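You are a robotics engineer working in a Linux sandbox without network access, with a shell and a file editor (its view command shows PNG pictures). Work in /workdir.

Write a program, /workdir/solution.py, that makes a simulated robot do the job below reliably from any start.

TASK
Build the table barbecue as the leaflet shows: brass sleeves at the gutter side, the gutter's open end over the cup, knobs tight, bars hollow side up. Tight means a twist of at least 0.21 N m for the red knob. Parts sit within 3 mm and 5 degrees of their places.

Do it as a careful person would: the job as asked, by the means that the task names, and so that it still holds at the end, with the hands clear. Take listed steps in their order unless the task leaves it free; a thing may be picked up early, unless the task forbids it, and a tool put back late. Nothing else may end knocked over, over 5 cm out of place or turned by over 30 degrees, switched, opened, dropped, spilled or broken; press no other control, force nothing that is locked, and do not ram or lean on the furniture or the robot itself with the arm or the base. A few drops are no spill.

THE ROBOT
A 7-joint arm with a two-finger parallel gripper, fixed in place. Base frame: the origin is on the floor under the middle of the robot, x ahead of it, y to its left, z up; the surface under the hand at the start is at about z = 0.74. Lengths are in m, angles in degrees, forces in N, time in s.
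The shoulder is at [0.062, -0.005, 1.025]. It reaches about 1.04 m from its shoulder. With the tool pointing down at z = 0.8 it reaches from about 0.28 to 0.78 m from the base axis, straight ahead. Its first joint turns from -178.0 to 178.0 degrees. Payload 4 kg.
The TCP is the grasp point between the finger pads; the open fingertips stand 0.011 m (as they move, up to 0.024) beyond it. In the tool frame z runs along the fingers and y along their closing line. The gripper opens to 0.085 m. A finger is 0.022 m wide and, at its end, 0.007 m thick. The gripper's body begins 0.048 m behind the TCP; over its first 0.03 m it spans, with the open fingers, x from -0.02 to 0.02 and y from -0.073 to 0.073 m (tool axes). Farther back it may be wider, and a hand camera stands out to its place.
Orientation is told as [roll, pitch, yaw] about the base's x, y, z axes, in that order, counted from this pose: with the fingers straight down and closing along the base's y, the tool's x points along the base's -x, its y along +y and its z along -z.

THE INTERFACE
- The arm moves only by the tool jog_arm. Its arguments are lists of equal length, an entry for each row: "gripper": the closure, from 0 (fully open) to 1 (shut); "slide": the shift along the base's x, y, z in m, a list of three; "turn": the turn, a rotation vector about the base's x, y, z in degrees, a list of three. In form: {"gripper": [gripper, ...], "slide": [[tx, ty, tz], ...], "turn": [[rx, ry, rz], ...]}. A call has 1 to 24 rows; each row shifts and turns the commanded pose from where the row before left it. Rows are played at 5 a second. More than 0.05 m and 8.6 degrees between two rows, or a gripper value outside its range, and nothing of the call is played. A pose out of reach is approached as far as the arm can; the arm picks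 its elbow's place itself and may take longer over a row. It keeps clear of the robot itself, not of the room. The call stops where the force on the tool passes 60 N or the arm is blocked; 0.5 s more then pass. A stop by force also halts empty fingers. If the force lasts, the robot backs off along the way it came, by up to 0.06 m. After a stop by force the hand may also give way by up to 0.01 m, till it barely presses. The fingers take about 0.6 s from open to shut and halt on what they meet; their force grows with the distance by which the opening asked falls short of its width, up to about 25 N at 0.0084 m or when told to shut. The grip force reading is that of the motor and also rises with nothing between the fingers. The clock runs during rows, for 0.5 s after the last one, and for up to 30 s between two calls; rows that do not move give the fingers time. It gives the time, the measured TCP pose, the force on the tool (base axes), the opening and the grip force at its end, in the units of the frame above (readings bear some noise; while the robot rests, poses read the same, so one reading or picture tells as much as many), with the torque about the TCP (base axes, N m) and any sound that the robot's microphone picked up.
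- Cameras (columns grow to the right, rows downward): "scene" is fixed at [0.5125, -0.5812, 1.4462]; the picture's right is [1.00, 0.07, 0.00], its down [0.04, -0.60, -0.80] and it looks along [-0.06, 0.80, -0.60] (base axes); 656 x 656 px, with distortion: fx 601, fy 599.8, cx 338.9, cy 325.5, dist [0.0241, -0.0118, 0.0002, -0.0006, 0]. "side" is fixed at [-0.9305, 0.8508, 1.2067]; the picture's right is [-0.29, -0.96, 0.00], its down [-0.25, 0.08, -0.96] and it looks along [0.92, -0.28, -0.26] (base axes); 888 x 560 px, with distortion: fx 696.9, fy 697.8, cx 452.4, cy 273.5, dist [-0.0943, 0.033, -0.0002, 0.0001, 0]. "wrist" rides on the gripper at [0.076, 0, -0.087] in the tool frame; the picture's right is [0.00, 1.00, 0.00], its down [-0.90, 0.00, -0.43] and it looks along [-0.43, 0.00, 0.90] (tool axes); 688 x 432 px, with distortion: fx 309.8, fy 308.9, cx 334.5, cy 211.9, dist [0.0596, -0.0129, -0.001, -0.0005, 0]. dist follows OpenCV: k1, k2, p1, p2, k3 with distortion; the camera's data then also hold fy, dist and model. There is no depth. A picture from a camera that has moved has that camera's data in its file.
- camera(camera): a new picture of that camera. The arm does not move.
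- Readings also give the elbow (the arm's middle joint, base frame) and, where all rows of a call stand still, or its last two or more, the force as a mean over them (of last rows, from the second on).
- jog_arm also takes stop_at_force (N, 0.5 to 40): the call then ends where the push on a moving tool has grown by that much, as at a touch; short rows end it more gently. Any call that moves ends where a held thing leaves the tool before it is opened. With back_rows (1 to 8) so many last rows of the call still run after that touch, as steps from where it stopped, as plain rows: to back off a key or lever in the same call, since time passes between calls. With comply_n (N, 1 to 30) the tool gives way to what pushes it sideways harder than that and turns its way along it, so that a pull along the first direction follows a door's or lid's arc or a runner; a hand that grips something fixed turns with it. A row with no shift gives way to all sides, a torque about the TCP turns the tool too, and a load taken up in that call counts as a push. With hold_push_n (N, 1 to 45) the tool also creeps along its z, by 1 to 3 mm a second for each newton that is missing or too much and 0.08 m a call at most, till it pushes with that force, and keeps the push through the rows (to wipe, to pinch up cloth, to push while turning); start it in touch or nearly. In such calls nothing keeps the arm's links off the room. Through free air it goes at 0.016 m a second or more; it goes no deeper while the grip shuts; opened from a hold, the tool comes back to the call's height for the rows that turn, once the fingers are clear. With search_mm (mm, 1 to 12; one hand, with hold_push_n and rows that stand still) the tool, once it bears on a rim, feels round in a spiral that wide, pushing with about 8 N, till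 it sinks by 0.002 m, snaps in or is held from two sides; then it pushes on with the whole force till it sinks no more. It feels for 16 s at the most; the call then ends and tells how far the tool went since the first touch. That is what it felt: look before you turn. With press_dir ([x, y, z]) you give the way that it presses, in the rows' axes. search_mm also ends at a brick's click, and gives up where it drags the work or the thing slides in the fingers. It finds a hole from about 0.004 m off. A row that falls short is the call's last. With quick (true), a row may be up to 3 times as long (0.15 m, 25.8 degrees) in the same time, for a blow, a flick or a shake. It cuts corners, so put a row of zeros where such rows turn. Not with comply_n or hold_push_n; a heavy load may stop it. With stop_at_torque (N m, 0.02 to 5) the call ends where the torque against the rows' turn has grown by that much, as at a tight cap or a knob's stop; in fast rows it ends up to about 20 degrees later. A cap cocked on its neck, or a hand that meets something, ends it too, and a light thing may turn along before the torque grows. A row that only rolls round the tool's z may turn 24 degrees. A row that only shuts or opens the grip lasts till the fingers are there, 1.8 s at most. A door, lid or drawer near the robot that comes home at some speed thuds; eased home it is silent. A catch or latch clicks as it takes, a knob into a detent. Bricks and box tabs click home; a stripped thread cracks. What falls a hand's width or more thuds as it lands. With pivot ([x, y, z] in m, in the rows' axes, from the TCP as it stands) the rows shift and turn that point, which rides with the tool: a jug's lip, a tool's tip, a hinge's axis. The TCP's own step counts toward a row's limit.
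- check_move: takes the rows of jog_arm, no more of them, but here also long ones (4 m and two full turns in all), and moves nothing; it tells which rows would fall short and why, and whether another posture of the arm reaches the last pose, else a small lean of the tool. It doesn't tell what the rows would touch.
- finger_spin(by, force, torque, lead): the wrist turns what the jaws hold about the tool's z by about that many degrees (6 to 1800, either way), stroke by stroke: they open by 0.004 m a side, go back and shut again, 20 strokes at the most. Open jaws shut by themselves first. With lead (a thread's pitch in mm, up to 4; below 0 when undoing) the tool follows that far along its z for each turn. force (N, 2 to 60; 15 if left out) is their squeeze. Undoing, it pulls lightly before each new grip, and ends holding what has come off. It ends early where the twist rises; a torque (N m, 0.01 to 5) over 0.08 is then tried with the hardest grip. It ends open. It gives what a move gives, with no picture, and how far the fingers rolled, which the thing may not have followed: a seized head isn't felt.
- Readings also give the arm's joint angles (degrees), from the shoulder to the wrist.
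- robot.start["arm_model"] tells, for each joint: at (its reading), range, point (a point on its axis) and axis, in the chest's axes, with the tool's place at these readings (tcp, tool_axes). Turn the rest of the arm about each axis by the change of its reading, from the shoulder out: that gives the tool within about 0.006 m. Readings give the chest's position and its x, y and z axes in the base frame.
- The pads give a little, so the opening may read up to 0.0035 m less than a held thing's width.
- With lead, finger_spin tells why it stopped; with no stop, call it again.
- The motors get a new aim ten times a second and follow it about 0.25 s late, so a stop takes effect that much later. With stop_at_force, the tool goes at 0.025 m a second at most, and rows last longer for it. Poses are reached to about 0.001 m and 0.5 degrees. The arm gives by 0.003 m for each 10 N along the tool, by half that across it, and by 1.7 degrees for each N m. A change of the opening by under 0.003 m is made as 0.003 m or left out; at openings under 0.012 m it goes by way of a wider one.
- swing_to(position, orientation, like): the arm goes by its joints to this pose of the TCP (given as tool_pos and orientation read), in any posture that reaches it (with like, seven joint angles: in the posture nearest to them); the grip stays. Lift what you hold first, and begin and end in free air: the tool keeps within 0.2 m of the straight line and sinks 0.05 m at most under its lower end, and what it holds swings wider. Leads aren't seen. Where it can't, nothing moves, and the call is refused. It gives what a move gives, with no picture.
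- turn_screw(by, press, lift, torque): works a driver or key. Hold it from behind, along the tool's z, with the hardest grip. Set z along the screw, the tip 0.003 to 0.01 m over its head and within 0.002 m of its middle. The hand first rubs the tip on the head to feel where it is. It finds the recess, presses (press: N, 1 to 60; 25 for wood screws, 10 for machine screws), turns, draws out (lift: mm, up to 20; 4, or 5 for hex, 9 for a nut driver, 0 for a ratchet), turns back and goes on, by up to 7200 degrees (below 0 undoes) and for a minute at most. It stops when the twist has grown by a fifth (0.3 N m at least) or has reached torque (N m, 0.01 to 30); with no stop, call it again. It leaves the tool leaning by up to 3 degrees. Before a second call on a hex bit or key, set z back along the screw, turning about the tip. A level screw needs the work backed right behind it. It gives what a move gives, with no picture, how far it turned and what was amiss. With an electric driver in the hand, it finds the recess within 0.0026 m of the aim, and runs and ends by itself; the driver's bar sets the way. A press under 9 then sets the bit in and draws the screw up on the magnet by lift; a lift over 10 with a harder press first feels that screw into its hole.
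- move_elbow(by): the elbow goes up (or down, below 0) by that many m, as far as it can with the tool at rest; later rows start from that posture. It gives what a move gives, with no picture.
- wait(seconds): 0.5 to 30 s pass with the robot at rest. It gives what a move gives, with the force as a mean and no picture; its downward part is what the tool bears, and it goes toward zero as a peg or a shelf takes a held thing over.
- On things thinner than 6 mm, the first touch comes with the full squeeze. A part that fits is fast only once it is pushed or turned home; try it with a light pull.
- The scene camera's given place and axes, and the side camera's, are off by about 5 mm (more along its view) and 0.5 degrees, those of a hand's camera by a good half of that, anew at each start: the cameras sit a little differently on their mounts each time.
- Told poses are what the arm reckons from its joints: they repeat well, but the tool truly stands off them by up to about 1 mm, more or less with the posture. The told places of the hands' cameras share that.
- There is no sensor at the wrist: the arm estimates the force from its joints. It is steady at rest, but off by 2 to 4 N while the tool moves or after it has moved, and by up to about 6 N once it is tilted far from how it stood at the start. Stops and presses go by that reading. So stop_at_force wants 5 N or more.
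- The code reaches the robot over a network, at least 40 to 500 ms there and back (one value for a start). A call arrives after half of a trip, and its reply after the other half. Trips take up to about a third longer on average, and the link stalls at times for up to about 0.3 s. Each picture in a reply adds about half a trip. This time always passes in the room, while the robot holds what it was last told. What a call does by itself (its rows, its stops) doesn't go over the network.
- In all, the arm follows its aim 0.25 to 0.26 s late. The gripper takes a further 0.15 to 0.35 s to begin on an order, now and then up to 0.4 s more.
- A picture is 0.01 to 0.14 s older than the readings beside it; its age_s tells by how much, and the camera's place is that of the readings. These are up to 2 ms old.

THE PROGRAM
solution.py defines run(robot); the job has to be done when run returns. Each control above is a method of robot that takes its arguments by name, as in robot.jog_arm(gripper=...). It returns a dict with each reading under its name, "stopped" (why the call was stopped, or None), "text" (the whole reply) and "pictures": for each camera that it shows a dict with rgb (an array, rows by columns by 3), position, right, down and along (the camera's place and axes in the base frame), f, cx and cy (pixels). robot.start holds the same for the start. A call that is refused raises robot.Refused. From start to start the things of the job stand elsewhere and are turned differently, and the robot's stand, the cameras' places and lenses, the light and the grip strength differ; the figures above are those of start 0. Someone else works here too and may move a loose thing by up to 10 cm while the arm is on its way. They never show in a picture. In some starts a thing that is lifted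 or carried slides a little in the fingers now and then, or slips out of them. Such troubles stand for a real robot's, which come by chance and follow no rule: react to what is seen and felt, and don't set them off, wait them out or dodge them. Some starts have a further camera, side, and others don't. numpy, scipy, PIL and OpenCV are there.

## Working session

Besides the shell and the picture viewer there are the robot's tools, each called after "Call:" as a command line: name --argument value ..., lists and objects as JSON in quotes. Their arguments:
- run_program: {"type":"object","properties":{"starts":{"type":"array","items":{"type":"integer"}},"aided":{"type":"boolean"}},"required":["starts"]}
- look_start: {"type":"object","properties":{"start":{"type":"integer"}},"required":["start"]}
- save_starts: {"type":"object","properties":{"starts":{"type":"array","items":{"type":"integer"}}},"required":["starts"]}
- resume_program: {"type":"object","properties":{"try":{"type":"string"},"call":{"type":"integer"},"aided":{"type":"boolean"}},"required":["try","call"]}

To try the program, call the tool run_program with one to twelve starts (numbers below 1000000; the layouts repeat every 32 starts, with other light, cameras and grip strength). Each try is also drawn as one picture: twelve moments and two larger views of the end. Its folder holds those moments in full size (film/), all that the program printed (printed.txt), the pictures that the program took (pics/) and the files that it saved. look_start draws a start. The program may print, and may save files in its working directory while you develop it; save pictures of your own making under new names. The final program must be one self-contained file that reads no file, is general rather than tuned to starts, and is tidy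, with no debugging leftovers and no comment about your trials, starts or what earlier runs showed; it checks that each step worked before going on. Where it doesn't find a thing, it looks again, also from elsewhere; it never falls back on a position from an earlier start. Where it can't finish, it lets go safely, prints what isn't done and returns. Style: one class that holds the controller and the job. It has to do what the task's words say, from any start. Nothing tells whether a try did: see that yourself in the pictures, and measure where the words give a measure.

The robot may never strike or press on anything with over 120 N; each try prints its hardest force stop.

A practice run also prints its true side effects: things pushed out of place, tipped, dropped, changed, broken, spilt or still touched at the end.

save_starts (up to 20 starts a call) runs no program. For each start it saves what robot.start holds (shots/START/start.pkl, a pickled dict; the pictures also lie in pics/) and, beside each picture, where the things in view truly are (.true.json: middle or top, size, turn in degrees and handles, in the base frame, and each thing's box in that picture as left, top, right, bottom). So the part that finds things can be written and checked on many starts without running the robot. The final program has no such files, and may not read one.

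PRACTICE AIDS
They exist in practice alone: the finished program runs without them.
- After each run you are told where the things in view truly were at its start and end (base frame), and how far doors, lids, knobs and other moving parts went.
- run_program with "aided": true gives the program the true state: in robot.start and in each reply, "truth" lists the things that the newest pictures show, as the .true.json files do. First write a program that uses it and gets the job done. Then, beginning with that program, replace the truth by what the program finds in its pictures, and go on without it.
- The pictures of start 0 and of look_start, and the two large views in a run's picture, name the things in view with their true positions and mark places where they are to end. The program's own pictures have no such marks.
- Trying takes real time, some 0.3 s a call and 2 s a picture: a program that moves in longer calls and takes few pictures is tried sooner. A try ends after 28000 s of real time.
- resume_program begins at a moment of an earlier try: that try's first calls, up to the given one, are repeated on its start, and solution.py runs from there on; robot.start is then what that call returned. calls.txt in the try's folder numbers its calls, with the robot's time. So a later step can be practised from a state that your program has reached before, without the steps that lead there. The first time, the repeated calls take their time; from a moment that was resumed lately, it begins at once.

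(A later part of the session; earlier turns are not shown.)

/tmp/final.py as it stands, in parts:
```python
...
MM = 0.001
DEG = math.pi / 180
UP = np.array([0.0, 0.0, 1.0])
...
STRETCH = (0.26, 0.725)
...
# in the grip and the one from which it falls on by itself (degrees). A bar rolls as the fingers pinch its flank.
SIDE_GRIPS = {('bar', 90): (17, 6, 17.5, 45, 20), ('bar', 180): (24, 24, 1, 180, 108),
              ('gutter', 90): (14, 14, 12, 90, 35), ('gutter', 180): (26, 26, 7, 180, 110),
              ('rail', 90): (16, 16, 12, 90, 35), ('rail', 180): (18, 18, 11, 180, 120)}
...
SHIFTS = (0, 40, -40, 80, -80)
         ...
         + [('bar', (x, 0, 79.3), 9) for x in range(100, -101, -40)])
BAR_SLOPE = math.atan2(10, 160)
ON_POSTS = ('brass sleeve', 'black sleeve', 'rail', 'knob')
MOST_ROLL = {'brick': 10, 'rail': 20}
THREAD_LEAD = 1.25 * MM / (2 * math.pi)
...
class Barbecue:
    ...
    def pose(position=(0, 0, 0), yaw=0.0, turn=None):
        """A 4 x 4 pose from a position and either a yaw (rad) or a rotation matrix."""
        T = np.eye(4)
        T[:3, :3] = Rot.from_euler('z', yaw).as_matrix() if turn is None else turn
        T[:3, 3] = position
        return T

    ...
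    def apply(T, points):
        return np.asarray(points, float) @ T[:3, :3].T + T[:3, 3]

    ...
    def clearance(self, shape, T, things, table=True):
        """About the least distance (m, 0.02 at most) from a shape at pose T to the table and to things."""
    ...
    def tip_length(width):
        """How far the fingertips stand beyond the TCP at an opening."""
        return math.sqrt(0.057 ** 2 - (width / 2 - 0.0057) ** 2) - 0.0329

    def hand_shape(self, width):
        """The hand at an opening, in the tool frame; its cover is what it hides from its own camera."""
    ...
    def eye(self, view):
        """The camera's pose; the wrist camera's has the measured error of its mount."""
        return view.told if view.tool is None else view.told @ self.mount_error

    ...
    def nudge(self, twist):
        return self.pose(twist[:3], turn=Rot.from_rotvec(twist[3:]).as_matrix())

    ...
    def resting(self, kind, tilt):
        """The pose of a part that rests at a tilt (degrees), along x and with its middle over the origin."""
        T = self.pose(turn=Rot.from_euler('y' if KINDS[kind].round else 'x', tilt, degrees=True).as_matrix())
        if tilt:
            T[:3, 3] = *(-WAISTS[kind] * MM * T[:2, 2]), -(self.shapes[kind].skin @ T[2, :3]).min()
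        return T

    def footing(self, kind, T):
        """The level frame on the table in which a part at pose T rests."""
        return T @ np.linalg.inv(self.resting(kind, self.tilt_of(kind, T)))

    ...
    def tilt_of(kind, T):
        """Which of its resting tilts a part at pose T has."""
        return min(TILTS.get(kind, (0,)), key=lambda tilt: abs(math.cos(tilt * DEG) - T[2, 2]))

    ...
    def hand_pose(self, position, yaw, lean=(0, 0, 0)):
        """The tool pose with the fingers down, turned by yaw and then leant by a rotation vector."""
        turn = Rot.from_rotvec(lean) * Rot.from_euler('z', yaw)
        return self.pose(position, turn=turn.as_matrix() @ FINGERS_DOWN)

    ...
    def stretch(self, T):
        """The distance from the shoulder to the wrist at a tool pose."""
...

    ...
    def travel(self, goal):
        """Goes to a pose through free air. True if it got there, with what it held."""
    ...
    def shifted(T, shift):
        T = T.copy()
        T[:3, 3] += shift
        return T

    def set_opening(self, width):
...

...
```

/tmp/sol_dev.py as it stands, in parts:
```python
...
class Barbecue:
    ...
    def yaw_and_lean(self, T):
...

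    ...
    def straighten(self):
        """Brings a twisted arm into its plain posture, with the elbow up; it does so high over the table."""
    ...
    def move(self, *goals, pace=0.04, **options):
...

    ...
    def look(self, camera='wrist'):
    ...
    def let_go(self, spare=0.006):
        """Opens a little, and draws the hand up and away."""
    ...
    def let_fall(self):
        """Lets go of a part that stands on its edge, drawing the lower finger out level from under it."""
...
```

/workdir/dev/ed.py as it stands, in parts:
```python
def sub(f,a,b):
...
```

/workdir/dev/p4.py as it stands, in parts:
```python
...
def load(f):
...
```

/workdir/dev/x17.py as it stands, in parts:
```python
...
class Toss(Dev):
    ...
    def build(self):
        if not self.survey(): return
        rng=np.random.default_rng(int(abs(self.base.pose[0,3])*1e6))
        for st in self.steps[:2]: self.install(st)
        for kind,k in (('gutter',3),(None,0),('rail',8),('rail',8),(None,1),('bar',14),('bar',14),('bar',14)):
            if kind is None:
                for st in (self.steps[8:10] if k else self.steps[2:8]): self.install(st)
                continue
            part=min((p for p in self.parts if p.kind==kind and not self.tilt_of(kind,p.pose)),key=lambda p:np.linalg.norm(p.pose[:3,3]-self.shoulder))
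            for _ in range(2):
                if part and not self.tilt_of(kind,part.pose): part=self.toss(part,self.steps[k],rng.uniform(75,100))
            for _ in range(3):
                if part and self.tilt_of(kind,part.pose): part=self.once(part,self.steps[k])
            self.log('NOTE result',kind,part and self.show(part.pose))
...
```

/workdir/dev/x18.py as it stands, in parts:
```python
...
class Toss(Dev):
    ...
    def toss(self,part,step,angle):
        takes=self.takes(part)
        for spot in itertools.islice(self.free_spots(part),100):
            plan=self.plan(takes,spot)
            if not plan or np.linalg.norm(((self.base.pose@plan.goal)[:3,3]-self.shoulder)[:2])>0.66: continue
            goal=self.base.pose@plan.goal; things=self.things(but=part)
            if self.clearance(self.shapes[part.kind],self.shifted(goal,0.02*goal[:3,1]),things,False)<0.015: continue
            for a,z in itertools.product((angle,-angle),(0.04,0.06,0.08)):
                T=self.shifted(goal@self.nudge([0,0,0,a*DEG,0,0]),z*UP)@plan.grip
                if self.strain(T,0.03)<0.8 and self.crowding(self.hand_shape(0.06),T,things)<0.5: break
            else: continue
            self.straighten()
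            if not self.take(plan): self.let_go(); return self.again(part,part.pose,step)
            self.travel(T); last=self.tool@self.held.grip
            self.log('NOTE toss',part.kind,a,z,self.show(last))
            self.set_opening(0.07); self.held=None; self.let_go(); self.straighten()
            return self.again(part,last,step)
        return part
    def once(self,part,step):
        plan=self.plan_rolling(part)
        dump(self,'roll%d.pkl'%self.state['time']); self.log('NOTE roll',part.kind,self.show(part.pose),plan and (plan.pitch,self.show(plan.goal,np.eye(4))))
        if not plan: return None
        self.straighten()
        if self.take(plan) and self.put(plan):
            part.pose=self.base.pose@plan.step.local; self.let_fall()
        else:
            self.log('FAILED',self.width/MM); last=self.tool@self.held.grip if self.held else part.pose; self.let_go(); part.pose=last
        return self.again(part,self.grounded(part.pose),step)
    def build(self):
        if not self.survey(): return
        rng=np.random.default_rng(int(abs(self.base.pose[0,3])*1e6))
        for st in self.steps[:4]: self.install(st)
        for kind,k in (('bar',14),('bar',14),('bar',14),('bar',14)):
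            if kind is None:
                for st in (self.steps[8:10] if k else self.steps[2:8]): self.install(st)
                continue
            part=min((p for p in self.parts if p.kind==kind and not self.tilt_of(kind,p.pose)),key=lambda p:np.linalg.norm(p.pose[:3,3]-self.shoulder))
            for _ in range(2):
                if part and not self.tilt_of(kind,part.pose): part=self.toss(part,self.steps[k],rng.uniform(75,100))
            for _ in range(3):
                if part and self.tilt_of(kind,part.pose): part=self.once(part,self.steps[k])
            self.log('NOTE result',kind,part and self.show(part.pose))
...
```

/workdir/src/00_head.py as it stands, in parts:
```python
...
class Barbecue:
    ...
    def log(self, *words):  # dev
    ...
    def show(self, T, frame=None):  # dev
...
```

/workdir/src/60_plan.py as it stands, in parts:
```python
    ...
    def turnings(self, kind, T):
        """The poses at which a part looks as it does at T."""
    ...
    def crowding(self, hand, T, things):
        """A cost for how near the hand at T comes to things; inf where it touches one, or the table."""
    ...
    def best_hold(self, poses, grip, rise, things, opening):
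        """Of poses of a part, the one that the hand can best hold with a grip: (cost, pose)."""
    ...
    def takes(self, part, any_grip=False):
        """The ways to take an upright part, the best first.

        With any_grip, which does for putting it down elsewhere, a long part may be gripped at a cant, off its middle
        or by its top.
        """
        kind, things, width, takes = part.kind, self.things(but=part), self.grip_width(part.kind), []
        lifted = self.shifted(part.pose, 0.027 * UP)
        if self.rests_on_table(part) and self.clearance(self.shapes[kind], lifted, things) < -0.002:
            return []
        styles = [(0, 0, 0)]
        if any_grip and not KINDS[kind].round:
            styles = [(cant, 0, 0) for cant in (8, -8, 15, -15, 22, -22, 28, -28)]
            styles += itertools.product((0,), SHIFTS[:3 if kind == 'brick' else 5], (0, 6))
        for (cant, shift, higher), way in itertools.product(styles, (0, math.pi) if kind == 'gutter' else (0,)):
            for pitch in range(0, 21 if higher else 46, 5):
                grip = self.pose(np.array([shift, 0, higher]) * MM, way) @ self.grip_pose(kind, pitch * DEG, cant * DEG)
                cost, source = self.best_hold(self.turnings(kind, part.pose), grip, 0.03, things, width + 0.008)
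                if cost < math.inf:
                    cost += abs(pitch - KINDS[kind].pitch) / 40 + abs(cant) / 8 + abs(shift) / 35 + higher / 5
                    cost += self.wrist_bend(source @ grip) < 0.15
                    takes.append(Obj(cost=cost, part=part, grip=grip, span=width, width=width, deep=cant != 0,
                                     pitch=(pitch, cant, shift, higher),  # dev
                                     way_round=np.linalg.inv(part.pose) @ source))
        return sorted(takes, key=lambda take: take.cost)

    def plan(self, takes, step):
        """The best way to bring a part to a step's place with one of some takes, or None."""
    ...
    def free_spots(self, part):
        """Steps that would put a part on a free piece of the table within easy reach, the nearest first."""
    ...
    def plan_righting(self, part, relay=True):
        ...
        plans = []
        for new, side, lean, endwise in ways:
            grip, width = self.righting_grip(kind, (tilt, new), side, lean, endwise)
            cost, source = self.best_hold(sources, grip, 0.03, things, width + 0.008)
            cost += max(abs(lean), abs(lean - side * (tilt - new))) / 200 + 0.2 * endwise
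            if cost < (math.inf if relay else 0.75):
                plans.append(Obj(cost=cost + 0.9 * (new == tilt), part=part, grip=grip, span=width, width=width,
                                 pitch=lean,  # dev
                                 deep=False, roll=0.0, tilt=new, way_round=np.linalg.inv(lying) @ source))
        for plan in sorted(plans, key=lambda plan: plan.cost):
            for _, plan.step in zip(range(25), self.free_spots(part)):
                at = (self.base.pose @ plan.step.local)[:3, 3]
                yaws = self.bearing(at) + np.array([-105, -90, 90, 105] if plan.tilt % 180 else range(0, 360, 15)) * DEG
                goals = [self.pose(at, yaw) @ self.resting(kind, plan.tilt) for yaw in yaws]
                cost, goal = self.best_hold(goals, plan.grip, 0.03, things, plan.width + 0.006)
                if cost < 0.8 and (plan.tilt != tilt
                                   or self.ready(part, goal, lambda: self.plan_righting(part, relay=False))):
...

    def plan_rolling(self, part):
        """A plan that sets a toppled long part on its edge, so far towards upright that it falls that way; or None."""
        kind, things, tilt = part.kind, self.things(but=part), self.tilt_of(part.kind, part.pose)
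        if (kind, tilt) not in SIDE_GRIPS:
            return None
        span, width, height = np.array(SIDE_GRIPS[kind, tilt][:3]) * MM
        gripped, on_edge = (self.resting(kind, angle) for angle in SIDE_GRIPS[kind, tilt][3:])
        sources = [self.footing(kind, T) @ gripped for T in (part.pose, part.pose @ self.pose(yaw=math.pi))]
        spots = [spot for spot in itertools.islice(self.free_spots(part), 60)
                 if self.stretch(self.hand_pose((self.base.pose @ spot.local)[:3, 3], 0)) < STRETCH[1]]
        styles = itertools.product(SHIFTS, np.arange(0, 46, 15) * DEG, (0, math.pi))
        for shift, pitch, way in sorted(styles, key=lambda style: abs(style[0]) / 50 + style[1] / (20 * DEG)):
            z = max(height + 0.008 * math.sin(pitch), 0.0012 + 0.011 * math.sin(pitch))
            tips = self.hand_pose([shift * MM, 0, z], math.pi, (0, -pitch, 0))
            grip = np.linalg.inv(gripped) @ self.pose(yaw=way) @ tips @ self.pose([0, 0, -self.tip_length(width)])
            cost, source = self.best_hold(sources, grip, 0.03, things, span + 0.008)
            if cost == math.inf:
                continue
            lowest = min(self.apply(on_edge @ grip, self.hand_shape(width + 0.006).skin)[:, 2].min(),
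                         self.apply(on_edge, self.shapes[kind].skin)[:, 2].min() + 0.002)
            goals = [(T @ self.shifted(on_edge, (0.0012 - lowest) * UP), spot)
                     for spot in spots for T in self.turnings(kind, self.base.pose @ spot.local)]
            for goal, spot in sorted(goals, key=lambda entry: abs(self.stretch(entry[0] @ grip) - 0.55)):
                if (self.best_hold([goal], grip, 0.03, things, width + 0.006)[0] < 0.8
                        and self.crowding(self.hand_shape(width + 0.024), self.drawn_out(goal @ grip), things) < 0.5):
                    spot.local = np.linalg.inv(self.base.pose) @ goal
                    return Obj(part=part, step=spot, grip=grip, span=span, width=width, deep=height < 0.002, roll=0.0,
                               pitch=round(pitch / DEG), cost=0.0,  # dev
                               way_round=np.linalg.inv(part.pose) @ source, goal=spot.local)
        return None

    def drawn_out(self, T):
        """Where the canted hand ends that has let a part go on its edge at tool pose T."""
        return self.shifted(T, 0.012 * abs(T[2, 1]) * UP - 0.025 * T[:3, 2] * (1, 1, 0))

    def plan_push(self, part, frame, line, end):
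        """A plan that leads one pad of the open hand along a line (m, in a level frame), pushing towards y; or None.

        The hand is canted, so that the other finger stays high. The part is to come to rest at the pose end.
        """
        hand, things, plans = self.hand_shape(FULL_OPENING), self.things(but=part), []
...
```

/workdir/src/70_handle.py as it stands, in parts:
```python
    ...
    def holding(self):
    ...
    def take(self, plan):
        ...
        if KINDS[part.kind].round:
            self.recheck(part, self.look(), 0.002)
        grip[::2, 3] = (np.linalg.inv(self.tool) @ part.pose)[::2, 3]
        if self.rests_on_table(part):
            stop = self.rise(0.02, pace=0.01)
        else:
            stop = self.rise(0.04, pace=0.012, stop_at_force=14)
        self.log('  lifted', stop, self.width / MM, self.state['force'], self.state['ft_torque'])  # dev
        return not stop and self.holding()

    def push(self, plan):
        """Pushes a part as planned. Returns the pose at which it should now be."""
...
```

Call:
run_program --starts '[13,5,2]' --aided true

```text
start 13: the program ran to its end; ended at 777 s after 362 calls; force stops 0; side effects: none; picture: runs/040_start13/film.png
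truly, at the start (base frame, m): firebrick middle [0.612, 0.131, 0.751], turned 44.0 degrees; firebrick middle [0.667, 0.057, 0.751], turned 50.0 degrees; fat cup middle [0.878, 0.391, 0.757], turned 39.0 degrees; fat gutter middle [0.405, 0.329, 0.75], turned -48.0 degrees; notched rail middle [0.776, 0.076, 0.748], turned 44.0 degrees; short brass sleeve middle [0.274, 0.363, 0.751], turned 138.0 degrees; short brass sleeve middle [0.379, 0.259, 0.751], turned 91.0 degrees; notched rail middle [0.842, 0.0, 0.748], turned 35.0 degrees; long black sleeve middle [0.534, 0.142, 0.756], turned -82.0 degrees; long black sleeve middle [0.483, 0.093, 0.756], turned -165.0 degrees; grill bar middle [0.299, 0.462, 0.751], turned -44.0 degrees; grill bar middle [0.305, 0.536, 0.751], turned -49.0 degrees; grill bar middle [0.238, 0.548, 0.751], turned -47.0 degrees; grill bar middle [0.193, 0.568, 0.751], turned -46.0 degrees; grill bar middle [0.159, 0.648, 0.751], turned -39.0 degrees; grill bar middle [0.112, 0.753, 0.751], turned -49.0 degrees
truly, at the end (base frame, m): firebrick middle [0.595, 0.453, 0.775], turned -45.0 degrees; firebrick middle [0.538, 0.395, 0.775], turned -45.0 degrees; fat cup middle [0.574, 0.245, 0.766], turned 53.0 degrees; fat gutter middle [0.483, 0.343, 0.8], turned -45.0 degrees; notched rail middle [0.776, 0.077, 0.748], turned 44.0 degrees; short brass sleeve middle [0.274, 0.363, 0.751], turned 138.0 degrees; short brass sleeve middle [0.379, 0.259, 0.751], turned 91.0 degrees; notched rail middle [0.842, 0.0, 0.748], turned 35.0 degrees; long black sleeve middle [0.534, 0.142, 0.756], turned -82.0 degrees; long black sleeve middle [0.483, 0.093, 0.756], turned -165.0 degrees; grill bar middle [0.646, -0.02, 0.756], turned 180.0 degrees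; grill bar middle [0.312, 0.54, 0.751], turned -45.0 degrees; grill bar middle [0.083, 0.662, 0.751], turned -45.0 degrees; grill bar middle [0.225, 0.567, 0.751], turned -41.0 degrees; grill bar middle [0.159, 0.648, 0.751], turned -39.0 degrees; grill bar middle [0.112, 0.753, 0.751], turned -49.0 degrees

start 5: the program ran to its end; ended at 344 s after 204 calls; force stops 0; side effects: none; picture: runs/040_start5/film.png
truly, at the start (base frame, m): firebrick middle [0.418, 0.153, 0.751], turned 47.0 degrees; firebrick middle [0.499, 0.124, 0.751], turned 46.0 degrees; fat cup middle [0.641, 0.245, 0.757], turned -24.0 degrees; fat gutter middle [0.254, 0.307, 0.75], turned -38.0 degrees; notched rail middle [0.605, 0.13, 0.748], turned -138.0 degrees; short brass sleeve middle [0.153, 0.436, 0.751], turned -55.0 degrees; short brass sleeve middle [0.165, 0.312, 0.751], turned 49.0 degrees; notched rail middle [0.73, 0.12, 0.748], turned -132.0 degrees; long black sleeve middle [0.234, 0.214, 0.756], turned 112.0 degrees; long black sleeve middle [0.311, 0.141, 0.756], turned -100.0 degrees; grill bar middle [0.122, 0.497, 0.751], turned -44.0 degrees; grill bar middle [0.092, 0.535, 0.751], turned -42.0 degrees; grill bar middle [0.045, 0.565, 0.751], turned -44.0 degrees; grill bar middle [0.016, 0.603, 0.751], turned -46.0 degrees; grill bar middle [-0.038, 0.646, 0.751], turned -48.0 degrees; grill bar middle [-0.089, 0.759, 0.751], turned -42.0 degrees
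truly, at the end (base frame, m): firebrick middle [0.361, 0.432, 0.775], turned 135.0 degrees; firebrick middle [0.418, 0.489, 0.775], turned 135.0 degrees; fat cup middle [0.398, 0.281, 0.766], turned 6.0 degrees; fat gutter middle [0.307, 0.378, 0.8], turned -45.0 degrees; notched rail middle [0.605, 0.13, 0.748], turned -138.0 degrees; short brass sleeve middle [0.153, 0.436, 0.751], turned -55.0 degrees; short brass sleeve middle [0.165, 0.312, 0.751], turned 49.0 degrees; notched rail middle [0.73, 0.12, 0.748], turned -132.0 degrees; long black sleeve middle [0.234, 0.214, 0.756], turned 112.0 degrees; long black sleeve middle [0.311, 0.141, 0.756], turned -100.0 degrees; grill bar middle [0.608, 0.202, 0.751], turned -46.0 degrees; grill bar middle [0.092, 0.535, 0.751], turned -42.0 degrees; grill bar middle [0.045, 0.565, 0.751], turned -44.0 degrees; grill bar middle [0.016, 0.603, 0.751], turned -46.0 degrees; grill bar middle [-0.038, 0.646, 0.751], turned -48.0 degrees; grill bar middle [-0.089, 0.759, 0.751], turned -42.0 degrees

start 2: the program ran to its end; ended at 1550 s after 642 calls; force stops 0; side effects: grill bar1 on the floor; grill bar1 was dropped, not set down; grill bar2 was dropped, not set down; picture: runs/040_start2/film.png
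truly, at the start (base frame, m): firebrick middle [0.53, 0.213, 0.751], turned 46.0 degrees; firebrick middle [0.617, 0.166, 0.751], turned 46.0 degrees; fat cup middle [0.794, 0.338, 0.757], turned 167.0 degrees; fat gutter middle [0.354, 0.371, 0.75], turned -39.0 degrees; notched rail middle [0.739, 0.157, 0.748], turned 44.0 degrees; short brass sleeve middle [0.186, 0.479, 0.751], turned 5.0 degrees; short brass sleeve middle [0.247, 0.339, 0.751], turned -63.0 degrees; notched rail middle [0.791, 0.061, 0.748], turned 57.0 degrees; long black sleeve middle [0.351, 0.286, 0.756], turned -29.0 degrees; long black sleeve middle [0.463, 0.236, 0.756], turned -73.0 degrees; grill bar middle [0.307, 0.603, 0.751], turned -48.0 degrees; grill bar middle [0.203, 0.581, 0.751], turned -41.0 degrees; grill bar middle [0.158, 0.603, 0.751], turned -44.0 degrees; grill bar middle [0.122, 0.639, 0.751], turned -46.0 degrees; grill bar middle [0.111, 0.714, 0.751], turned -55.0 degrees; grill bar middle [0.016, 0.764, 0.751], turned 116.0 degrees
truly, at the end (base frame, m): firebrick middle [0.524, 0.523, 0.775], turned 135.0 degrees; firebrick middle [0.467, 0.466, 0.775], turned 135.0 degrees; fat cup middle [0.503, 0.317, 0.766], turned -163.0 degrees; fat gutter middle [0.413, 0.414, 0.8], turned -45.0 degrees; notched rail middle [0.739, 0.157, 0.748], turned 44.0 degrees; short brass sleeve middle [0.186, 0.479, 0.751], turned 5.0 degrees; short brass sleeve middle [0.247, 0.339, 0.751], turned -63.0 degrees; notched rail middle [0.791, 0.061, 0.748], turned 57.0 degrees; long black sleeve middle [0.351, 0.286, 0.756], turned -29.0 degrees; long black sleeve middle [0.463, 0.236, 0.756], turned -73.0 degrees; grill bar middle [0.307, 0.603, 0.751], turned -48.0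 degrees; grill bar middle [0.498, -0.328, 0.011], turned 90.0 degrees; grill bar middle [0.542, 0.079, 0.749], turned 125.0 degrees; grill bar middle [0.122, 0.639, 0.751], turned -46.0 degrees; grill bar middle [0.111, 0.714, 0.751], turned -55.0 degrees; grill bar middle [0.016, 0.764, 0.751], turned 116.0 degrees
```

```bash
cd /workdir; for s in 13 5 2; do echo == $s; grep "NOTE\|FAILED\|shut" runs/040_start$s/log.txt | awk '$1>230' | grep -v "straightened\|follow" | sed -E 's/([0-9])\.[0-9]+([] ])/\1\2/g' | cut -c1-130; done
```

```text
== 13
 232   shut 24 38 [1.4, -1.4, -0]
 244 NOTE toss bar 84 0 [275 -174 80 | 84 -0 59]
 260 NOTE truth [[261, -165, 11, 180]]
 260 NOTE lies [261 -166 22 | -180 -0 60]
 260 NOTE roll bar [261 -166 22 | -180 -0 60] (0, '[337 -175 46 | 108 0 90]')
 312   shut 24 38 [-1.1, -2.0, 2]
 358 NOTE truth [[371, -257, 16, 138]]
 358 NOTE lies [373 -252 -0 | -0 0 134]
 358 NOTE result bar [373 -252 -0 | -0 0 134]
 412   shut 24 39 [0.1, -1.6, 2]
 425 NOTE toss bar 80 0 [276 -100 80 | 80 -0 60]
 446 NOTE truth [[281, -104, 12, 90]]
 446 NOTE lies [290 -110 12 | 90 0 -119]
 446 NOTE roll bar [290 -110 12 | 90 0 -119] (0, '[-495 -175 3 | 20 0 -90]')
 497   shut 6 38 [-0.3, -1.5, 7]
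 547 NOTE truth [[-509, -172, 11, 0], [-446, -128, 11, 0]]
 547 NOTE lies [-509 -172 0 | 0 -0 -89]
 547 NOTE result bar [-509 -172 0 | 0 -0 -89]
 588   shut 24 38 [-0.1, 0.5, 0]
 593 NOTE travel stopped in row 7: the held thing left the tool; the commande [ 69.  40.  -4.  98.  12.  23. -42.]
 593 NOTE toss bar 86 0 [-314 -125 52 | 8 1 86]
 607 NOTE truth [[-263, -104, 11, 0], [-342, -139, 11, 0]]
 607 NOTE lies [-341 -139 0 | -0 -0 94]
 607 NOTE result bar [-341 -139 0 | -0 -0 94]
 650   shut 24 38 [0.2, 0.1, -2]
 656 NOTE toss bar -78 0 [-224 -100 78 | -78 0 120]
 672 NOTE truth [[-192, -81, 12, 90]]
 672 NOTE lies [-181 -77 12 | 90 -0 -63]
 672 NOTE roll bar [-181 -77 12 | 90 -0 -63] (0, '[-245 -100 3 | 20 0 -90]')
 720   shut 6 39 [0.6, -3.1, 7]
 757 NOTE truth [[-261, -96, 11, 0]]
 757 NOTE lies [-261 -97 0 | -0 0 90]
 757 NOTE result bar [-261 -97 0 | -0 0 90]
== 5
 233 NOTE truth [[236, -27, 12, 90]]
 233 NOTE lies [226 -22 12 | 90 -0 61]
 233 NOTE roll bar [226 -22 12 | 90 -0 61] (0, '[320 -25 3 | 20 0 90]')
 285   shut 7 28 [0.3, 0.4, 4]
 323 NOTE truth [[337, -26, 11, 0]]
 323 NOTE lies [338 -26 0 | 0 0 88]
 323 NOTE result bar [338 -26 0 | 0 0 88]
 323 NOTE result bar [-262 -157 -0 | 0 0 92]
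 323 NOTE result bar [-262 -157 -0 | 0 0 92]
 323 NOTE result bar [-262 -157 -0 | 0 0 92]
== 2
 243 NOTE toss bar 83 0 [274 -173 79 | 83 0 60]
 259 NOTE truth [[254, -162, 11, 180]]
 259 NOTE lies [254 -162 22 | 180 -0 57]
 259 NOTE roll bar [254 -162 22 | 180 -0 57] (0, '[337 -175 46 | 108 0 90]')
 308   shut 24 43 [-2.9, 0.6, 6]
 447 NOTE truth []
 447 NOTE lies []
 447 NOTE result bar None
 484   shut 24 42 [-2.3, -0.4, 3]
 499 NOTE toss bar 88 0 [274 -174 79 | 88 -0 59]
 607 NOTE truth [[260, -165, 11, 180]]
 607 NOTE lies [260 -165 22 | 180 -0 60]
 607 NOTE roll bar [260 -165 22 | 180 -0 60] (0, '[337 -175 46 | 108 0 90]')
 638   shut 24 43 [-0.5, 0.2, 5]
 770 NOTE truth [[314, -175, 11, 180]]
 770 NOTE lies [313 -175 22 | 180 -0 105]
 770 NOTE roll bar [313 -175 22 | 180 -0 105] (0, '[337 -175 46 | 108 0 90]')
 804   shut 24 42 [-0.7, 1.8, 2]
 941 NOTE truth []
 941 NOTE lies [259 -268 12 | 90 -0 -151]
 941 NOTE roll bar [259 -268 12 | 90 -0 -151] (0, '[320 -125 3 | 20 0 90]')
 975   shut 7 42 [-2.6, -0.4, 5]
1098 NOTE truth [[336, -131, 11, 0]]
1098 NOTE lies [336 -131 0 | 0 -0 90]
1098 NOTE result bar [336 -131 0 | 0 -0 90]
1126   shut 24 43 [0.2, 0.3, -1]
1132 NOTE toss bar 88 0 [276 -173 82 | 88 0 59]
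1234 NOTE truth [[258, -164, 11, 180]]
1234 NOTE lies [257 -164 22 | 180 -0 58]
1234 NOTE roll bar [257 -164 22 | 180 -0 58] (0, '[337 -175 46 | 108 0 90]')
1265   shut 24 43 [-0.4, -0.1, 3]
1404 NOTE truth [[327, -260, 9, 45]]
1404 NOTE lies [322 -260 -0 | -0 -0 83]
1404 NOTE result bar [322 -260 -0 | -0 -0 83]
1534 NOTE truth [[327, -260, 9, 45]]
1534 NOTE lies [321 -260 -0 | -0 -0 83]
1534 NOTE result bar [321 -260 -0 | -0 -0 83]
```

```bash
cd /workdir/dev; grep -n "def nudge" -A4 ../src/20_camera.py; python - <<'E'
from ed import sub
s=open('/workdir/src/60_plan.py').read()
a=s.index('    def plan_rolling'); b=s.index('    def drawn_out')
s=s[:a]+'''    def plan_rolling(self, part):
        """A plan that sets a toppled long part on its edge, so far towards upright that it falls that way; or None.

        The hand cannot cant far enough for a bar that is upside down; that one first tips in the level fingers.
        """
        kind, things, tilt = part.kind, self.things(but=part), self.tilt_of(part.kind, part.pose)
        if (kind, tilt) not in SIDE_GRIPS:
            return None
        (span, width, height), tipping = np.array(SIDE_GRIPS[kind, tilt][:3]) * MM, (kind, tilt) == ('bar', 180)
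        gripped, on_edge = (self.resting(kind, angle) for angle in SIDE_GRIPS[kind, tilt][3:])
        tipped = self.pose(BAR_LIP) @ self.nudge([0, 0, 0, 45 * DEG * tipping, 0, 0]) @ self.pose(-BAR_LIP)
        sources = [self.footing(kind, T) @ gripped for T in (part.pose, part.pose @ self.pose(yaw=math.pi))]
        spots = [spot for spot in itertools.islice(self.free_spots(part), 60)
                 if self.stretch(self.hand_pose((self.base.pose @ spot.local)[:3, 3], 0)) < STRETCH[1]]
        styles = itertools.product([0] if tipping else SHIFTS, np.arange(0, 46, 15) * DEG, (0, math.pi))
        for shift, pitch, way in sorted(styles, key=lambda style: abs(style[0]) / 50 + style[1] / (20 * DEG)):
            z = max(height + 0.008 * math.sin(pitch), 0.0012 + 0.011 * math.sin(pitch))
            tips = self.hand_pose([shift * MM, 0, z], math.pi, (0, -pitch, 0))
            grip = np.linalg.inv(gripped) @ self.pose(yaw=way) @ tips @ self.pose([0, 0, -self.tip_length(width)])
            cost, source = self.best_hold(sources, grip, 0.03, things, span + 0.008)
            if cost == math.inf:
                continue
            last = tipped @ grip
            lowest = min(self.apply(on_edge @ last, self.hand_shape(width + 0.006).skin)[:, 2].min(),
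                         self.apply(on_edge, self.shapes[kind].skin)[:, 2].min() + 0.002)
            goals = [(T @ self.shifted(on_edge, (0.0012 - lowest) * UP), spot)
                     for spot in spots for T in self.turnings(kind, self.base.pose @ spot.local)]
            for goal, spot in sorted(goals, key=lambda entry: abs(self.stretch(entry[0] @ last) - 0.55)):
                level = self.shifted(goal @ self.nudge([0, 0, 0, -28 * DEG, 0, 0]), 0.06 * UP)
                if (all(self.best_hold([T], last, 0.03, things, width + 0.006)[0] < 0.8
                        for T in [goal] + [level] * tipping)
                        and self.crowding(self.hand_shape(width + 0.024), self.drawn_out(goal @ last), things) < 0.5):
                    spot.local = np.linalg.inv(self.base.pose) @ goal
                    return Obj(part=part, step=spot, goal=spot.local, grip=grip, span=span, width=width, roll=0.0,
                               pitch=round(pitch / DEG), cost=0.0,  # dev
                               deep=height < 0.002, way_round=np.linalg.inv(part.pose) @ source,
                               tipping=tipping and Obj(tool=level @ last, grip=last))
        return None

'''+s[b:]
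open('/workdir/src/60_plan.py','w').write(s)
sub('00_head.py',"('bar', 180): (24, 24, 1, 180, 108)","('bar', 180): (24, 24, 1, 180, 80)")
sub('00_head.py',"('gutter', 180): (26, 26, 7, 180, 110)","('gutter', 180): (26, 26, 9, 180, 117)")
sub('00_head.py',"""BAR_SLOPE = math.atan2(10, 160)
""","""BAR_SLOPE = math.atan2(10, 160)
BAR_LIP = np.array([0, -12, 17.2]) * MM
""")
sub('60_plan.py',"""                                     way_round=np.linalg.inv(part.pose) @ source))
        return sorted(takes""","""                                     way_round=np.linalg.inv(part.pose) @ source, tipping=None))
        return sorted(takes""")
sub('60_plan.py',"""                                 deep=False, roll=0.0, tilt=new, way_round=np.linalg.inv(lying) @ source))""",
"""                                 deep=False, roll=0.0, tilt=new, way_round=np.linalg.inv(lying) @ source, tipping=None))""")
sub('70_handle.py',"""        return not stop and self.holding()

""","""        if plan.tipping and self.holding() and self.travel(plan.tipping.tool):
            self.set_opening(width + 0.005)
            self.set_opening(width - 0.015)
            self.log('NOTE tipped', self.width / MM)  # dev
            self.held.grip, self.held.width = np.linalg.inv(plan.tipping.grip), width - 0.002
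        return not stop and self.holding()

""")
E
cd ..; python dev/final.py -l; cd dev; python - <<'E'
from p4 import *
import glob
for f in glob.glob('/workdir/runs/039_start13/roll*.pkl')+glob.glob('/workdir/runs/040_start*/roll*.pkl'):
    b=load(f)
    for p in b.parts:
        if b.tilt_of(p.kind,p.pose)==180 and not p.place:
            t=time.time(); q=b.plan_rolling(p); print(f[14:],b.show(p.pose),q and (q.pitch,b.show(q.goal,np.eye(4)), b.show(q.tipping.tool), '%.0f'%(1000*b.clearance(b.hand_shape(0.029),q.tipping.tool,[]))),'%.1f'%(time.time()-t))
E
```

```text
107:    def nudge(self, twist):
108-        return self.pose(twist[:3], turn=Rot.from_rotvec(twist[3:]).as_matrix())
109-
110-    def fit(self, shape, T, views, free, others=(), reaches=(5, 3, 2, 1.5), mount=False, level=False):
111-        """Moves a shape onto the edges in the views.
unused attrs {None}
1887 lines 0 long
039_start13/roll1199.pkl [383.2 -74.9 22.0 | -180.00 -0.00 89.90] (15, '[361.6 -75.0 20.9 | 80.00 0.00 90.00]', '[362.0 -81.1 96.6 | 96.76 -1.81 104.89]', '20') 3.9
039_start13/roll912.pkl [215.2 -175.3 22.0 | -180.00 -0.00 90.31] (0, '[231.7 -161.6 20.5 | 80.00 0.00 -150.00]', '[230.5 -159.5 96.0 | 97.00 -0.00 -150.00]', '20') 1.7
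039_start13/roll1304.pkl [389.9 -69.7 22.0 | -180.00 -0.00 117.84] (15, '[361.6 -75.0 20.9 | 80.00 0.00 90.00]', '[362.0 -81.1 96.6 | 96.76 -1.81 104.89]', '20') 3.7
040_start2/roll770.pkl [313.2 -175.3 22.0 | 180.00 -0.00 105.35] (0, '[336.6 -125.0 20.5 | 80.00 0.00 90.00]', '[339.0 -125.0 96.0 | 97.00 -0.00 90.00]', '20') 2.8
040_start2/roll259.pkl [254.4 -162.9 22.0 | 180.00 -0.00 57.90] (0, '[336.6 -125.0 20.5 | 80.00 0.00 90.00]', '[339.0 -125.0 96.0 | 97.00 -0.00 90.00]', '20') 3.5
040_start2/roll1234.pkl [257.5 -164.3 22.0 | 180.00 -0.00 58.35] (0, '[336.6 -125.0 20.5 | 80.00 0.00 90.00]', '[339.0 -125.0 96.0 | 97.00 -0.00 90.00]', '20') 3.1
040_start2/roll607.pkl [260.1 -165.7 22.0 | 180.00 -0.00 60.72] (0, '[336.6 -125.0 20.5 | 80.00 0.00 90.00]', '[339.0 -125.0 96.0 | 97.00 -0.00 90.00]', '20') 3.4
040_start13/roll260.pkl [261.3 -166.1 22.0 | -180.00 -0.00 60.43] (0, '[336.6 -125.0 20.5 | 80.00 0.00 90.00]', '[339.0 -125.0 96.0 | 97.00 -0.00 90.00]', '20') 10.4
```

```bash
cd /workdir/dev; python - <<'E'
from ed import sub
sub('00_head.py',"('bar', 180): (24, 24, 1, 180, 80)","('bar', 180): (24, 24, 1, 180, 95)")
sub('60_plan.py',"self.nudge([0, 0, 0, -28 * DEG, 0, 0]), 0.06 * UP)","self.nudge([0, 0, 0, -43 * DEG, 0, 0]), 0.055 * UP)")
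s=open('x17.py').read()
s=s.replace("(('gutter',3),(None,0),('rail',8),('rail',8),(None,1),('bar',14),('bar',14),('bar',14))","(('bar',14),('bar',14))")
s=s.replace("rng.uniform(75,100)","rng.uniform(84,92)")
s=s.replace("self.set_opening(0.07); self.held=None; self.let_go(); self.straighten()","self.set_opening(0.07); self.held=None; y,l=self.yaw_and_lean(self.aim); self.move(self.hand_pose(self.aim[:3,3],y,l*0.3)); self.let_go(); self.straighten()")
s=s.replace("part.pose=self.base.pose@plan.step.local; self.let_fall()","self.look(); part.pose=self.base.pose@plan.step.local; self.let_fall()")
open('x18.py','w').write(s)
E
cd ..; python dev/mk.py dev/x18.py
```

```text
(no output)
```

Call:
run_program --starts '[13,2]' --aided true

```text
start 13: the program ran to its end; ended at 584 s after 309 calls; force stops 0; side effects: none; picture: runs/041_start13/film.png
truly, at the start (base frame, m): firebrick middle [0.612, 0.131, 0.751], turned 44.0 degrees; firebrick middle [0.667, 0.057, 0.751], turned 50.0 degrees; fat cup middle [0.878, 0.391, 0.757], turned 39.0 degrees; fat gutter middle [0.405, 0.329, 0.75], turned -48.0 degrees; notched rail middle [0.776, 0.076, 0.748], turned 44.0 degrees; short brass sleeve middle [0.274, 0.363, 0.751], turned 138.0 degrees; short brass sleeve middle [0.379, 0.259, 0.751], turned 91.0 degrees; notched rail middle [0.842, 0.0, 0.748], turned 35.0 degrees; long black sleeve middle [0.534, 0.142, 0.756], turned -82.0 degrees; long black sleeve middle [0.483, 0.093, 0.756], turned -165.0 degrees; grill bar middle [0.299, 0.462, 0.751], turned -44.0 degrees; grill bar middle [0.305, 0.536, 0.751], turned -49.0 degrees; grill bar middle [0.238, 0.548, 0.751], turned -47.0 degrees; grill bar middle [0.193, 0.568,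 0.751], turned -46.0 degrees; grill bar middle [0.159, 0.648, 0.751], turned -39.0 degrees; grill bar middle [0.112, 0.753, 0.751], turned -49.0 degrees
truly, at the end (base frame, m): firebrick middle [0.594, 0.453, 0.775], turned -45.0 degrees; firebrick middle [0.537, 0.396, 0.775], turned 135.0 degrees; fat cup middle [0.878, 0.391, 0.757], turned 39.0 degrees; fat gutter middle [0.405, 0.329, 0.75], turned -48.0 degrees; notched rail middle [0.776, 0.076, 0.748], turned 44.0 degrees; short brass sleeve middle [0.274, 0.363, 0.751], turned 138.0 degrees; short brass sleeve middle [0.379, 0.259, 0.751], turned 91.0 degrees; notched rail middle [0.842, 0.0, 0.748], turned 35.0 degrees; long black sleeve middle [0.534, 0.142, 0.756], turned -82.0 degrees; long black sleeve middle [0.483, 0.093, 0.756], turned -165.0 degrees; grill bar middle [0.692, 0.043, 0.751], turned -44.0 degrees; grill bar middle [0.305, 0.536, 0.751], turned -49.0 degrees; grill bar middle [0.238, 0.548, 0.751], turned -47.0 degrees; grill bar middle [0.193, 0.568, 0.751], turned -46.0 degrees; grill bar middle [0.159, 0.648, 0.751], turned -39.0 degrees; grill bar middle [0.112, 0.753, 0.751], turned -49.0 degrees

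start 2: the program ran to its end; ended at 683 s after 320 calls; force stops 0; side effects: none; picture: runs/041_start2/film.png
truly, at the start (base frame, m): firebrick middle [0.53, 0.213, 0.751], turned 46.0 degrees; firebrick middle [0.617, 0.166, 0.751], turned 46.0 degrees; fat cup middle [0.794, 0.338, 0.757], turned 167.0 degrees; fat gutter middle [0.354, 0.371, 0.75], turned -39.0 degrees; notched rail middle [0.739, 0.157, 0.748], turned 44.0 degrees; short brass sleeve middle [0.186, 0.479, 0.751], turned 5.0 degrees; short brass sleeve middle [0.247, 0.339, 0.751], turned -63.0 degrees; notched rail middle [0.791, 0.061, 0.748], turned 57.0 degrees; long black sleeve middle [0.351, 0.286, 0.756], turned -29.0 degrees; long black sleeve middle [0.463, 0.236, 0.756], turned -73.0 degrees; grill bar middle [0.307, 0.603, 0.751], turned -48.0 degrees; grill bar middle [0.203, 0.581, 0.751], turned -41.0 degrees; grill bar middle [0.158, 0.603, 0.751], turned -44.0 degrees; grill bar middle [0.122, 0.639, 0.751], turned -46.0 degrees; grill bar middle [0.111, 0.714, 0.751], turned -55.0 degrees; grill bar middle [0.016, 0.764, 0.751], turned 116.0 degrees
truly, at the end (base frame, m): firebrick middle [0.524, 0.524, 0.775], turned 135.0 degrees; firebrick middle [0.467, 0.467, 0.775], turned 135.0 degrees; fat cup middle [0.794, 0.338, 0.757], turned 167.0 degrees; fat gutter middle [0.354, 0.371, 0.75], turned -39.0 degrees; notched rail middle [0.739, 0.157, 0.748], turned 44.0 degrees; short brass sleeve middle [0.186, 0.479, 0.751], turned 5.0 degrees; short brass sleeve middle [0.247, 0.339, 0.751], turned -63.0 degrees; notched rail middle [0.791, 0.061, 0.748], turned 57.0 degrees; long black sleeve middle [0.351, 0.286, 0.756], turned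 -29.0 degrees; long black sleeve middle [0.463, 0.236, 0.756], turned -73.0 degrees; grill bar middle [0.307, 0.603, 0.751], turned -48.0 degrees; grill bar middle [0.645, 0.172, 0.751], turned -45.0 degrees; grill bar middle [0.158, 0.603, 0.751], turned -44.0 degrees; grill bar middle [0.122, 0.639, 0.751], turned -46.0 degrees; grill bar middle [0.111, 0.714, 0.751], turned -55.0 degrees; grill bar middle [0.016, 0.764, 0.751], turned 116.0 degrees
```

```bash
cd /workdir; for s in 13 2; do echo == $s; grep "NOTE\|FAILED\|shut\|held" runs/041_start$s/log.txt | awk '$1>150' | grep -v "straightened\|follow" | sed -E 's/([0-9]{2})\.[0-9]+([] ])/\1\2/g' | cut -c1-130; done
```

```text
== 13
 172   shut 55 38 [1.1, -2.0, 0.5]
 184   held 0.810 102 [0.0 -0.3 -0.3 | 0.04 0.40 0.07] px 1.079 0.000
 187   held 0.841 106 [0.1 -0.3 -0.3 | 0.04 -3.75 -0.13] px 4.590 0.000
 194   held 0.768 118 [0.1 0.1 -0.1 | -0.03 -7.78 -0.08] px 11 0.000
 198   held 0.698 124 [0.2 -0.1 0.0 | -0.00 -3.02 0.07] px 5.040 0.000
 200   held 0.646 132 [-2.1 -0.0 -0.1 | -0.03 -2.95 0.09] px 8.498 0.000
 206   held 0.676 152 [3.7 0.0 -0.3 | -0.03 -7.10 -0.11] px 13 -3.637
 210   held 0.529 142 [4.0 -0.3 -0.4 | -0.14 -2.09 -0.65] px 8.054 11.611
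 212   held 0.387 166 [-4.4 0.0 0.2 | 0.06 0.12 -1.07] px 12 1.275
 218   held 0.377 169 [0.8 -0.2 -0.9 | 0.00 -4.48 0.13] px 12 3.372
 221 FAILED 54 None held at [0.1 -41 38 | 0.54 -0.22 -0.09]
 228   held 0.387 164 [2.6 0.6 0.9 | -0.00 -2.36 0.87] px 6.898 -0.849
 232   held 0.616 139 [8.8 0.1 0.4 | -0.05 -0.65 0.58] px 14 3.935
 241 NOTE truth [[250, -227, 11, 0]]
 259 FAILED 85 None held at None
 261 NOTE truth [[250, -227, 11, 0]]
 308   shut 55 39 [-1.3, -0.9, -0.2]
 320   held 0.911 124 [0.1 -0.3 -6.8 | 0.02 -0.13 -0.13] px 7.689 12.455
 321   held 0.927 124 [0.0 -0.0 0.1 | -0.01 0.15 0.02] px 0.166 12.474
 348   shut 24 38 [-1.0, -1.1, -0.9]
 360 NOTE toss bar 85 0.080 [275 -175 79 | 85 0.08 59]
 377 NOTE truth [[263, -167, 11, 180]]
 377 NOTE lies [261 -167 22 | -180 0.00 60]
 377 NOTE roll bar [261 -167 22 | -180 0.00 60] (0, '[336 -150 23 | 95 0.00 90]')
 429   shut 24 38 [-0.9, -3.2, 1.5]
 438 NOTE tipped 19.900
 441   held 0.895 253 [0.2 2.6 0.5 | -0.43 0.08 0.32] px 6.745 0.000
 444   held 0.865 253 [0.1 2.5 0.5 | -0.41 0.10 0.35] px 6.722 0.000
 474 NOTE truth [[356, -151, 12, 90]]
 474 NOTE lies [344 -150 12 | 90 -0.00 89]
 474 NOTE roll bar [344 -150 12 | 90 -0.00 89] (0, '[345 -175 3.2 | 20 0.00 90]')
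 527   shut 6.700 38 [-3.1, -1.5, 4.5]
 531   held 0.443 305 [4.9 0.6 1.3 | -0.84 -0.38 0.15] px 10 -0.300
 533   held 0.423 307 [2.2 0.1 0.1 | -0.15 -0.07 0.02] px 5.223 0.594
 563 NOTE truth [[360, -178, 11, 0]]
 563 NOTE lies [359 -179 0.0 | 0.00 0.00 90]
 563 NOTE result bar [359 -179 0.0 | 0.00 0.00 90]
 563 NOTE result bar [-319 -145 0.0 | -0.00 0.00 88]
== 2
 172   shut 24 42 [-4.5, -0.4, -0.1]
 184 NOTE toss bar 84 0.080 [274 -175 79 | 84 0.09 60]
 202 NOTE truth [[254, -163, 11, 180]]
 202 NOTE lies [254 -163 22 | 180 -0.00 60]
 202 NOTE roll bar [254 -163 22 | 180 -0.00 60] (0, '[336 -125 23 | 95 0.00 90]')
 253   shut 24 43 [-1.4, -0.1, 3.7]
 262 NOTE tipped 19.900
 265   held 0.886 254 [0.1 2.4 0.6 | -0.38 0.11 0.20] px 6.738 -0.267
 270   held 0.919 260 [0.3 -0.4 0.3 | -0.45 0.22 0.25] px 1.503 -0.600
 305 NOTE truth [[353, -126, 12, 90]]
 305 NOTE lies [341 -126 12 | 90 0.00 89]
 305 NOTE roll bar [341 -126 12 | 90 0.00 89] (0, '[320 -125 3.2 | 20 0.00 90]')
 352   shut 6.700 42 [-1.5, 1.0, 7.6]
 357   held 0.384 326 [2.1 -2.1 -3.5 | 0.90 0.18 -0.12] px 9.314 -2.700
 361   held 0.388 323 [-2.0 -0.2 -0.3 | 0.28 -0.05 -0.01] px 4.381 -2.007
 396 NOTE truth [[334, -121, 11, 0]]
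 396 NOTE lies [333 -121 0.0 | 0.00 -0.00 87]
 396 NOTE result bar [333 -121 0.0 | 0.00 -0.00 87]
 444   shut 24 42 [-2.6, -1.6, -1.7]
 450 NOTE toss bar 88 0.080 [276 -174 81 | 88 0.20 60]
 468 NOTE truth [[260, -165, 11, 180]]
 468 NOTE lies [259 -165 22 | 180 -0.00 63]
 468 NOTE roll bar [259 -165 22 | 180 -0.00 63] (0, '[336 -125 23 | 95 0.00 90]')
 519   shut 24 43 [-2.8, 1.7, 2.5]
 527 NOTE tipped 19.900
 530   held 0.887 257 [-2.9 2.2 0.8 | -0.36 0.08 0.17] px 11 0.000
 535   held 0.931 258 [-2.6 -0.4 0.3 | -0.44 0.27 0.29] px 6.102 0.000
 569 NOTE truth [[353, -120, 12, 90]]
 569 NOTE lies [341 -120 12 | 90 -0.00 89]
 569 NOTE roll bar [341 -120 12 | 90 -0.00 89] (0, '[320 -125 3.2 | 20 0.00 90]')
 618   shut 6.700 43 [-2.4, 0.4, 4.0]
 623   held 0.320 317 [0.1 0.3 1.2 | -0.36 -0.48 -0.04] px 2.549 -2.945
 627   held 0.325 317 [-1.0 0.3 1.2 | -0.38 -0.43 -0.07] px 4.434 -1.703
 661 NOTE truth [[334, -122, 11, 0]]
 661 NOTE lies [334 -122 0.0 | 0.00 0.00 90]
 661 NOTE result bar [334 -122 0.0 | 0.00 0.00 90]
```

```bash
cd /workdir; awk '$1>150 && $1<330' runs/041_start13/log.txt | cut -c1-170 | grep -v "askew\|  base "
```

```text
 163.9   recheck 0.835 170 [-0.2 -0.7 0.0 | -0.00 0.00 -0.14] 24.230
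 165.5   recheck 0.588 126 [0.2 3.4 -0.0 | -0.00 0.00 -0.25] 0.000
 171.0   down -0.643 [-0.1 -0.1 0.6 | 0.13 0.40 -0.36] [0.0, -2.1, -0.3]
 172.2   shut 55.200 38.700 [1.1, -2.0, 0.5]
 173.2   lifted None 55.200 [-0.7, -1.8, -5.6] [-0.28, 0.03, -0.03]
 184.0   held 0.810 102 [0.0 -0.3 -0.3 | 0.04 0.40 0.07] px 1.079 0.000
 187.6   held 0.841 106 [0.1 -0.3 -0.3 | 0.04 -3.75 -0.13] px 4.590 0.000
 191.0   over [-0.3 -0.0 9.1 | -0.06 -0.05 -0.04] [1.0, -1.4, 0.5]
 194.0   set 4.229 [-1.3 0.0 4.2 | 0.03 0.35 -0.04] [-0.5, -2.0, -1.1] stopped in row 3: the force on the tool changed by as much as was asked; the commanded pose now lie
 194.0   held 0.768 118 [0.1 0.1 -0.1 | -0.03 -7.78 -0.08] px 11.596 0.000
 195.3   borne [-0.7, -0.1, 3.2] None []
 195.3   set 4.052 [-1.5 1.0 3.7 | 0.20 -7.13 -0.25] [-0.7, -0.1, 3.2] None
 195.3   set 4.052 [-1.5 1.0 3.7 | 0.20 -7.13 -0.25] [-0.7, -0.1, 3.2] None
 198.7   held 0.698 124 [0.2 -0.1 0.0 | -0.00 -3.02 0.07] px 5.040 0.000
 200.0   held 0.646 132 [-2.1 -0.0 -0.1 | -0.03 -2.95 0.09] px 8.498 0.000
 203.6   over [-0.7 -0.6 8.7 | 0.31 0.60 0.34] [0.7, -1.9, -3.4]
 206.4   set 4.556 [0.2 0.5 4.5 | 0.12 -0.40 -0.12] [-1.7, 0.6, 0.0] stopped in row 3: the force on the tool changed by as much as was asked; the commanded pose now lies 
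 206.4   held 0.676 152 [3.7 0.0 -0.3 | -0.03 -7.10 -0.11] px 13.755 -3.637
 207.8   borne [0.3, -0.1, 1.6] None []
 207.8   set 5.144 [3.7 0.9 4.2 | 0.09 -7.40 -0.34] [0.3, -0.1, 1.6] None
 207.8   set 5.144 [3.7 0.9 4.2 | 0.09 -7.40 -0.34] [0.3, -0.1, 1.6] None
 210.4   held 0.529 142 [4.0 -0.3 -0.4 | -0.14 -2.09 -0.65] px 8.054 11.611
 212.5   held 0.387 166 [-4.4 0.0 0.2 | 0.06 0.12 -1.07] px 12.317 1.275
 216.0   over [-0.9 -0.9 8.9 | 0.03 0.45 0.21] [-1.6, 0.0, -4.6]
 218.8   set 4.244 [-0.8 -0.3 4.1 | -0.22 -0.56 -0.08] [-0.5, 0.0, -1.0] stopped in row 3: the force on the tool changed by as much as was asked; the commanded pose now l
 218.8   held 0.377 169 [0.8 -0.2 -0.9 | 0.00 -4.48 0.13] px 12.765 3.372
 220.2   borne [-1.7, -2.7, 3.6] None []
 220.2   set 4.005 [0.9 0.3 3.1 | -0.22 -4.75 0.57] [-1.7, -2.7, 3.6] None
 220.2   set 4.005 [0.9 0.3 3.1 | -0.22 -4.75 0.57] [-1.7, -2.7, 3.6] None
 221.1 FAILED 54.700 None held at [0.1 -41.1 38.5 | 0.54 -0.22 -0.09]
 228.3   held 0.387 164 [2.6 0.6 0.9 | -0.00 -2.36 0.87] px 6.898 -0.849
 232.7   held 0.616 139 [8.8 0.1 0.4 | -0.05 -0.65 0.58] px 14.256 3.935
 236.2   over [-0.1 -0.5 5.6 | 0.07 0.15 -0.37] [1.7, -1.9, -3.9]
 237.4   set -0.126 [0.3 -0.1 -0.1 | -0.10 0.05 -0.37] [1.0, -2.1, 1.3] None
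 241.5 NOTE truth [[250, -227, 11, 0]]
 253.9 NOTE follow 0.766 [0.4 -0.3 0.0 | -0.00 0.00 0.01]
 253.9 STEP brick [-0.0 -40.4 24.3 | 0.00 0.00 0.00] pitch (20, 0, 0, 0) roll 0 cost 0.455 from [250.0 -175.0 0.0 | 0.00 0.00 -90.00]
 259.1   recheck 0.461 170 [1.1 0.7 -0.0 | -0.00 0.00 -0.23] -9.264
 259.1 FAILED 85.200 None held at None
 261.5 NOTE truth [[250, -227, 11, 0]]
 271.5 rescan {}
 271.5 STEP brick [-0.0 -40.4 24.3 | 0.00 0.00 0.00] pitch (20, 0, 0, 0) roll 0 cost 0.470 from [250.0 -227.1 0.0 | 0.00 0.00 89.76]
 300.3   recheck 0.876 170 [-0.5 -0.6 0.0 | 0.00 0.00 -0.07] 22.642
 301.9   recheck 0.844 130 [-0.5 -0.3 0.0 | -0.00 0.00 -0.08] 0.000
 307.6   down -0.346 [-0.2 -0.1 0.3 | 0.05 0.20 0.13] [-0.8, 0.4, -1.4]
 308.8   shut 55.200 39.100 [-1.3, -0.9, -0.2]
 309.7   lifted None 55.200 [-0.4, -1.0, -5.0] [-0.08, -0.11, 0.09]
 320.5   held 0.911 124 [0.1 -0.3 -6.8 | 0.02 -0.13 -0.13] px 7.689 12.455
 321.6   held 0.927 124 [0.0 -0.0 0.1 | -0.01 0.15 0.02] px 0.166 12.474
 325.0   over [-0.4 -0.6 8.6 | -0.06 -0.03 -0.07] [0.3, -1.0, -4.1]
 326.4   set -1.037 [-0.3 -0.1 -1.0 | 0.11 0.07 0.49] [0.3, -2.4, -2.2] None
```

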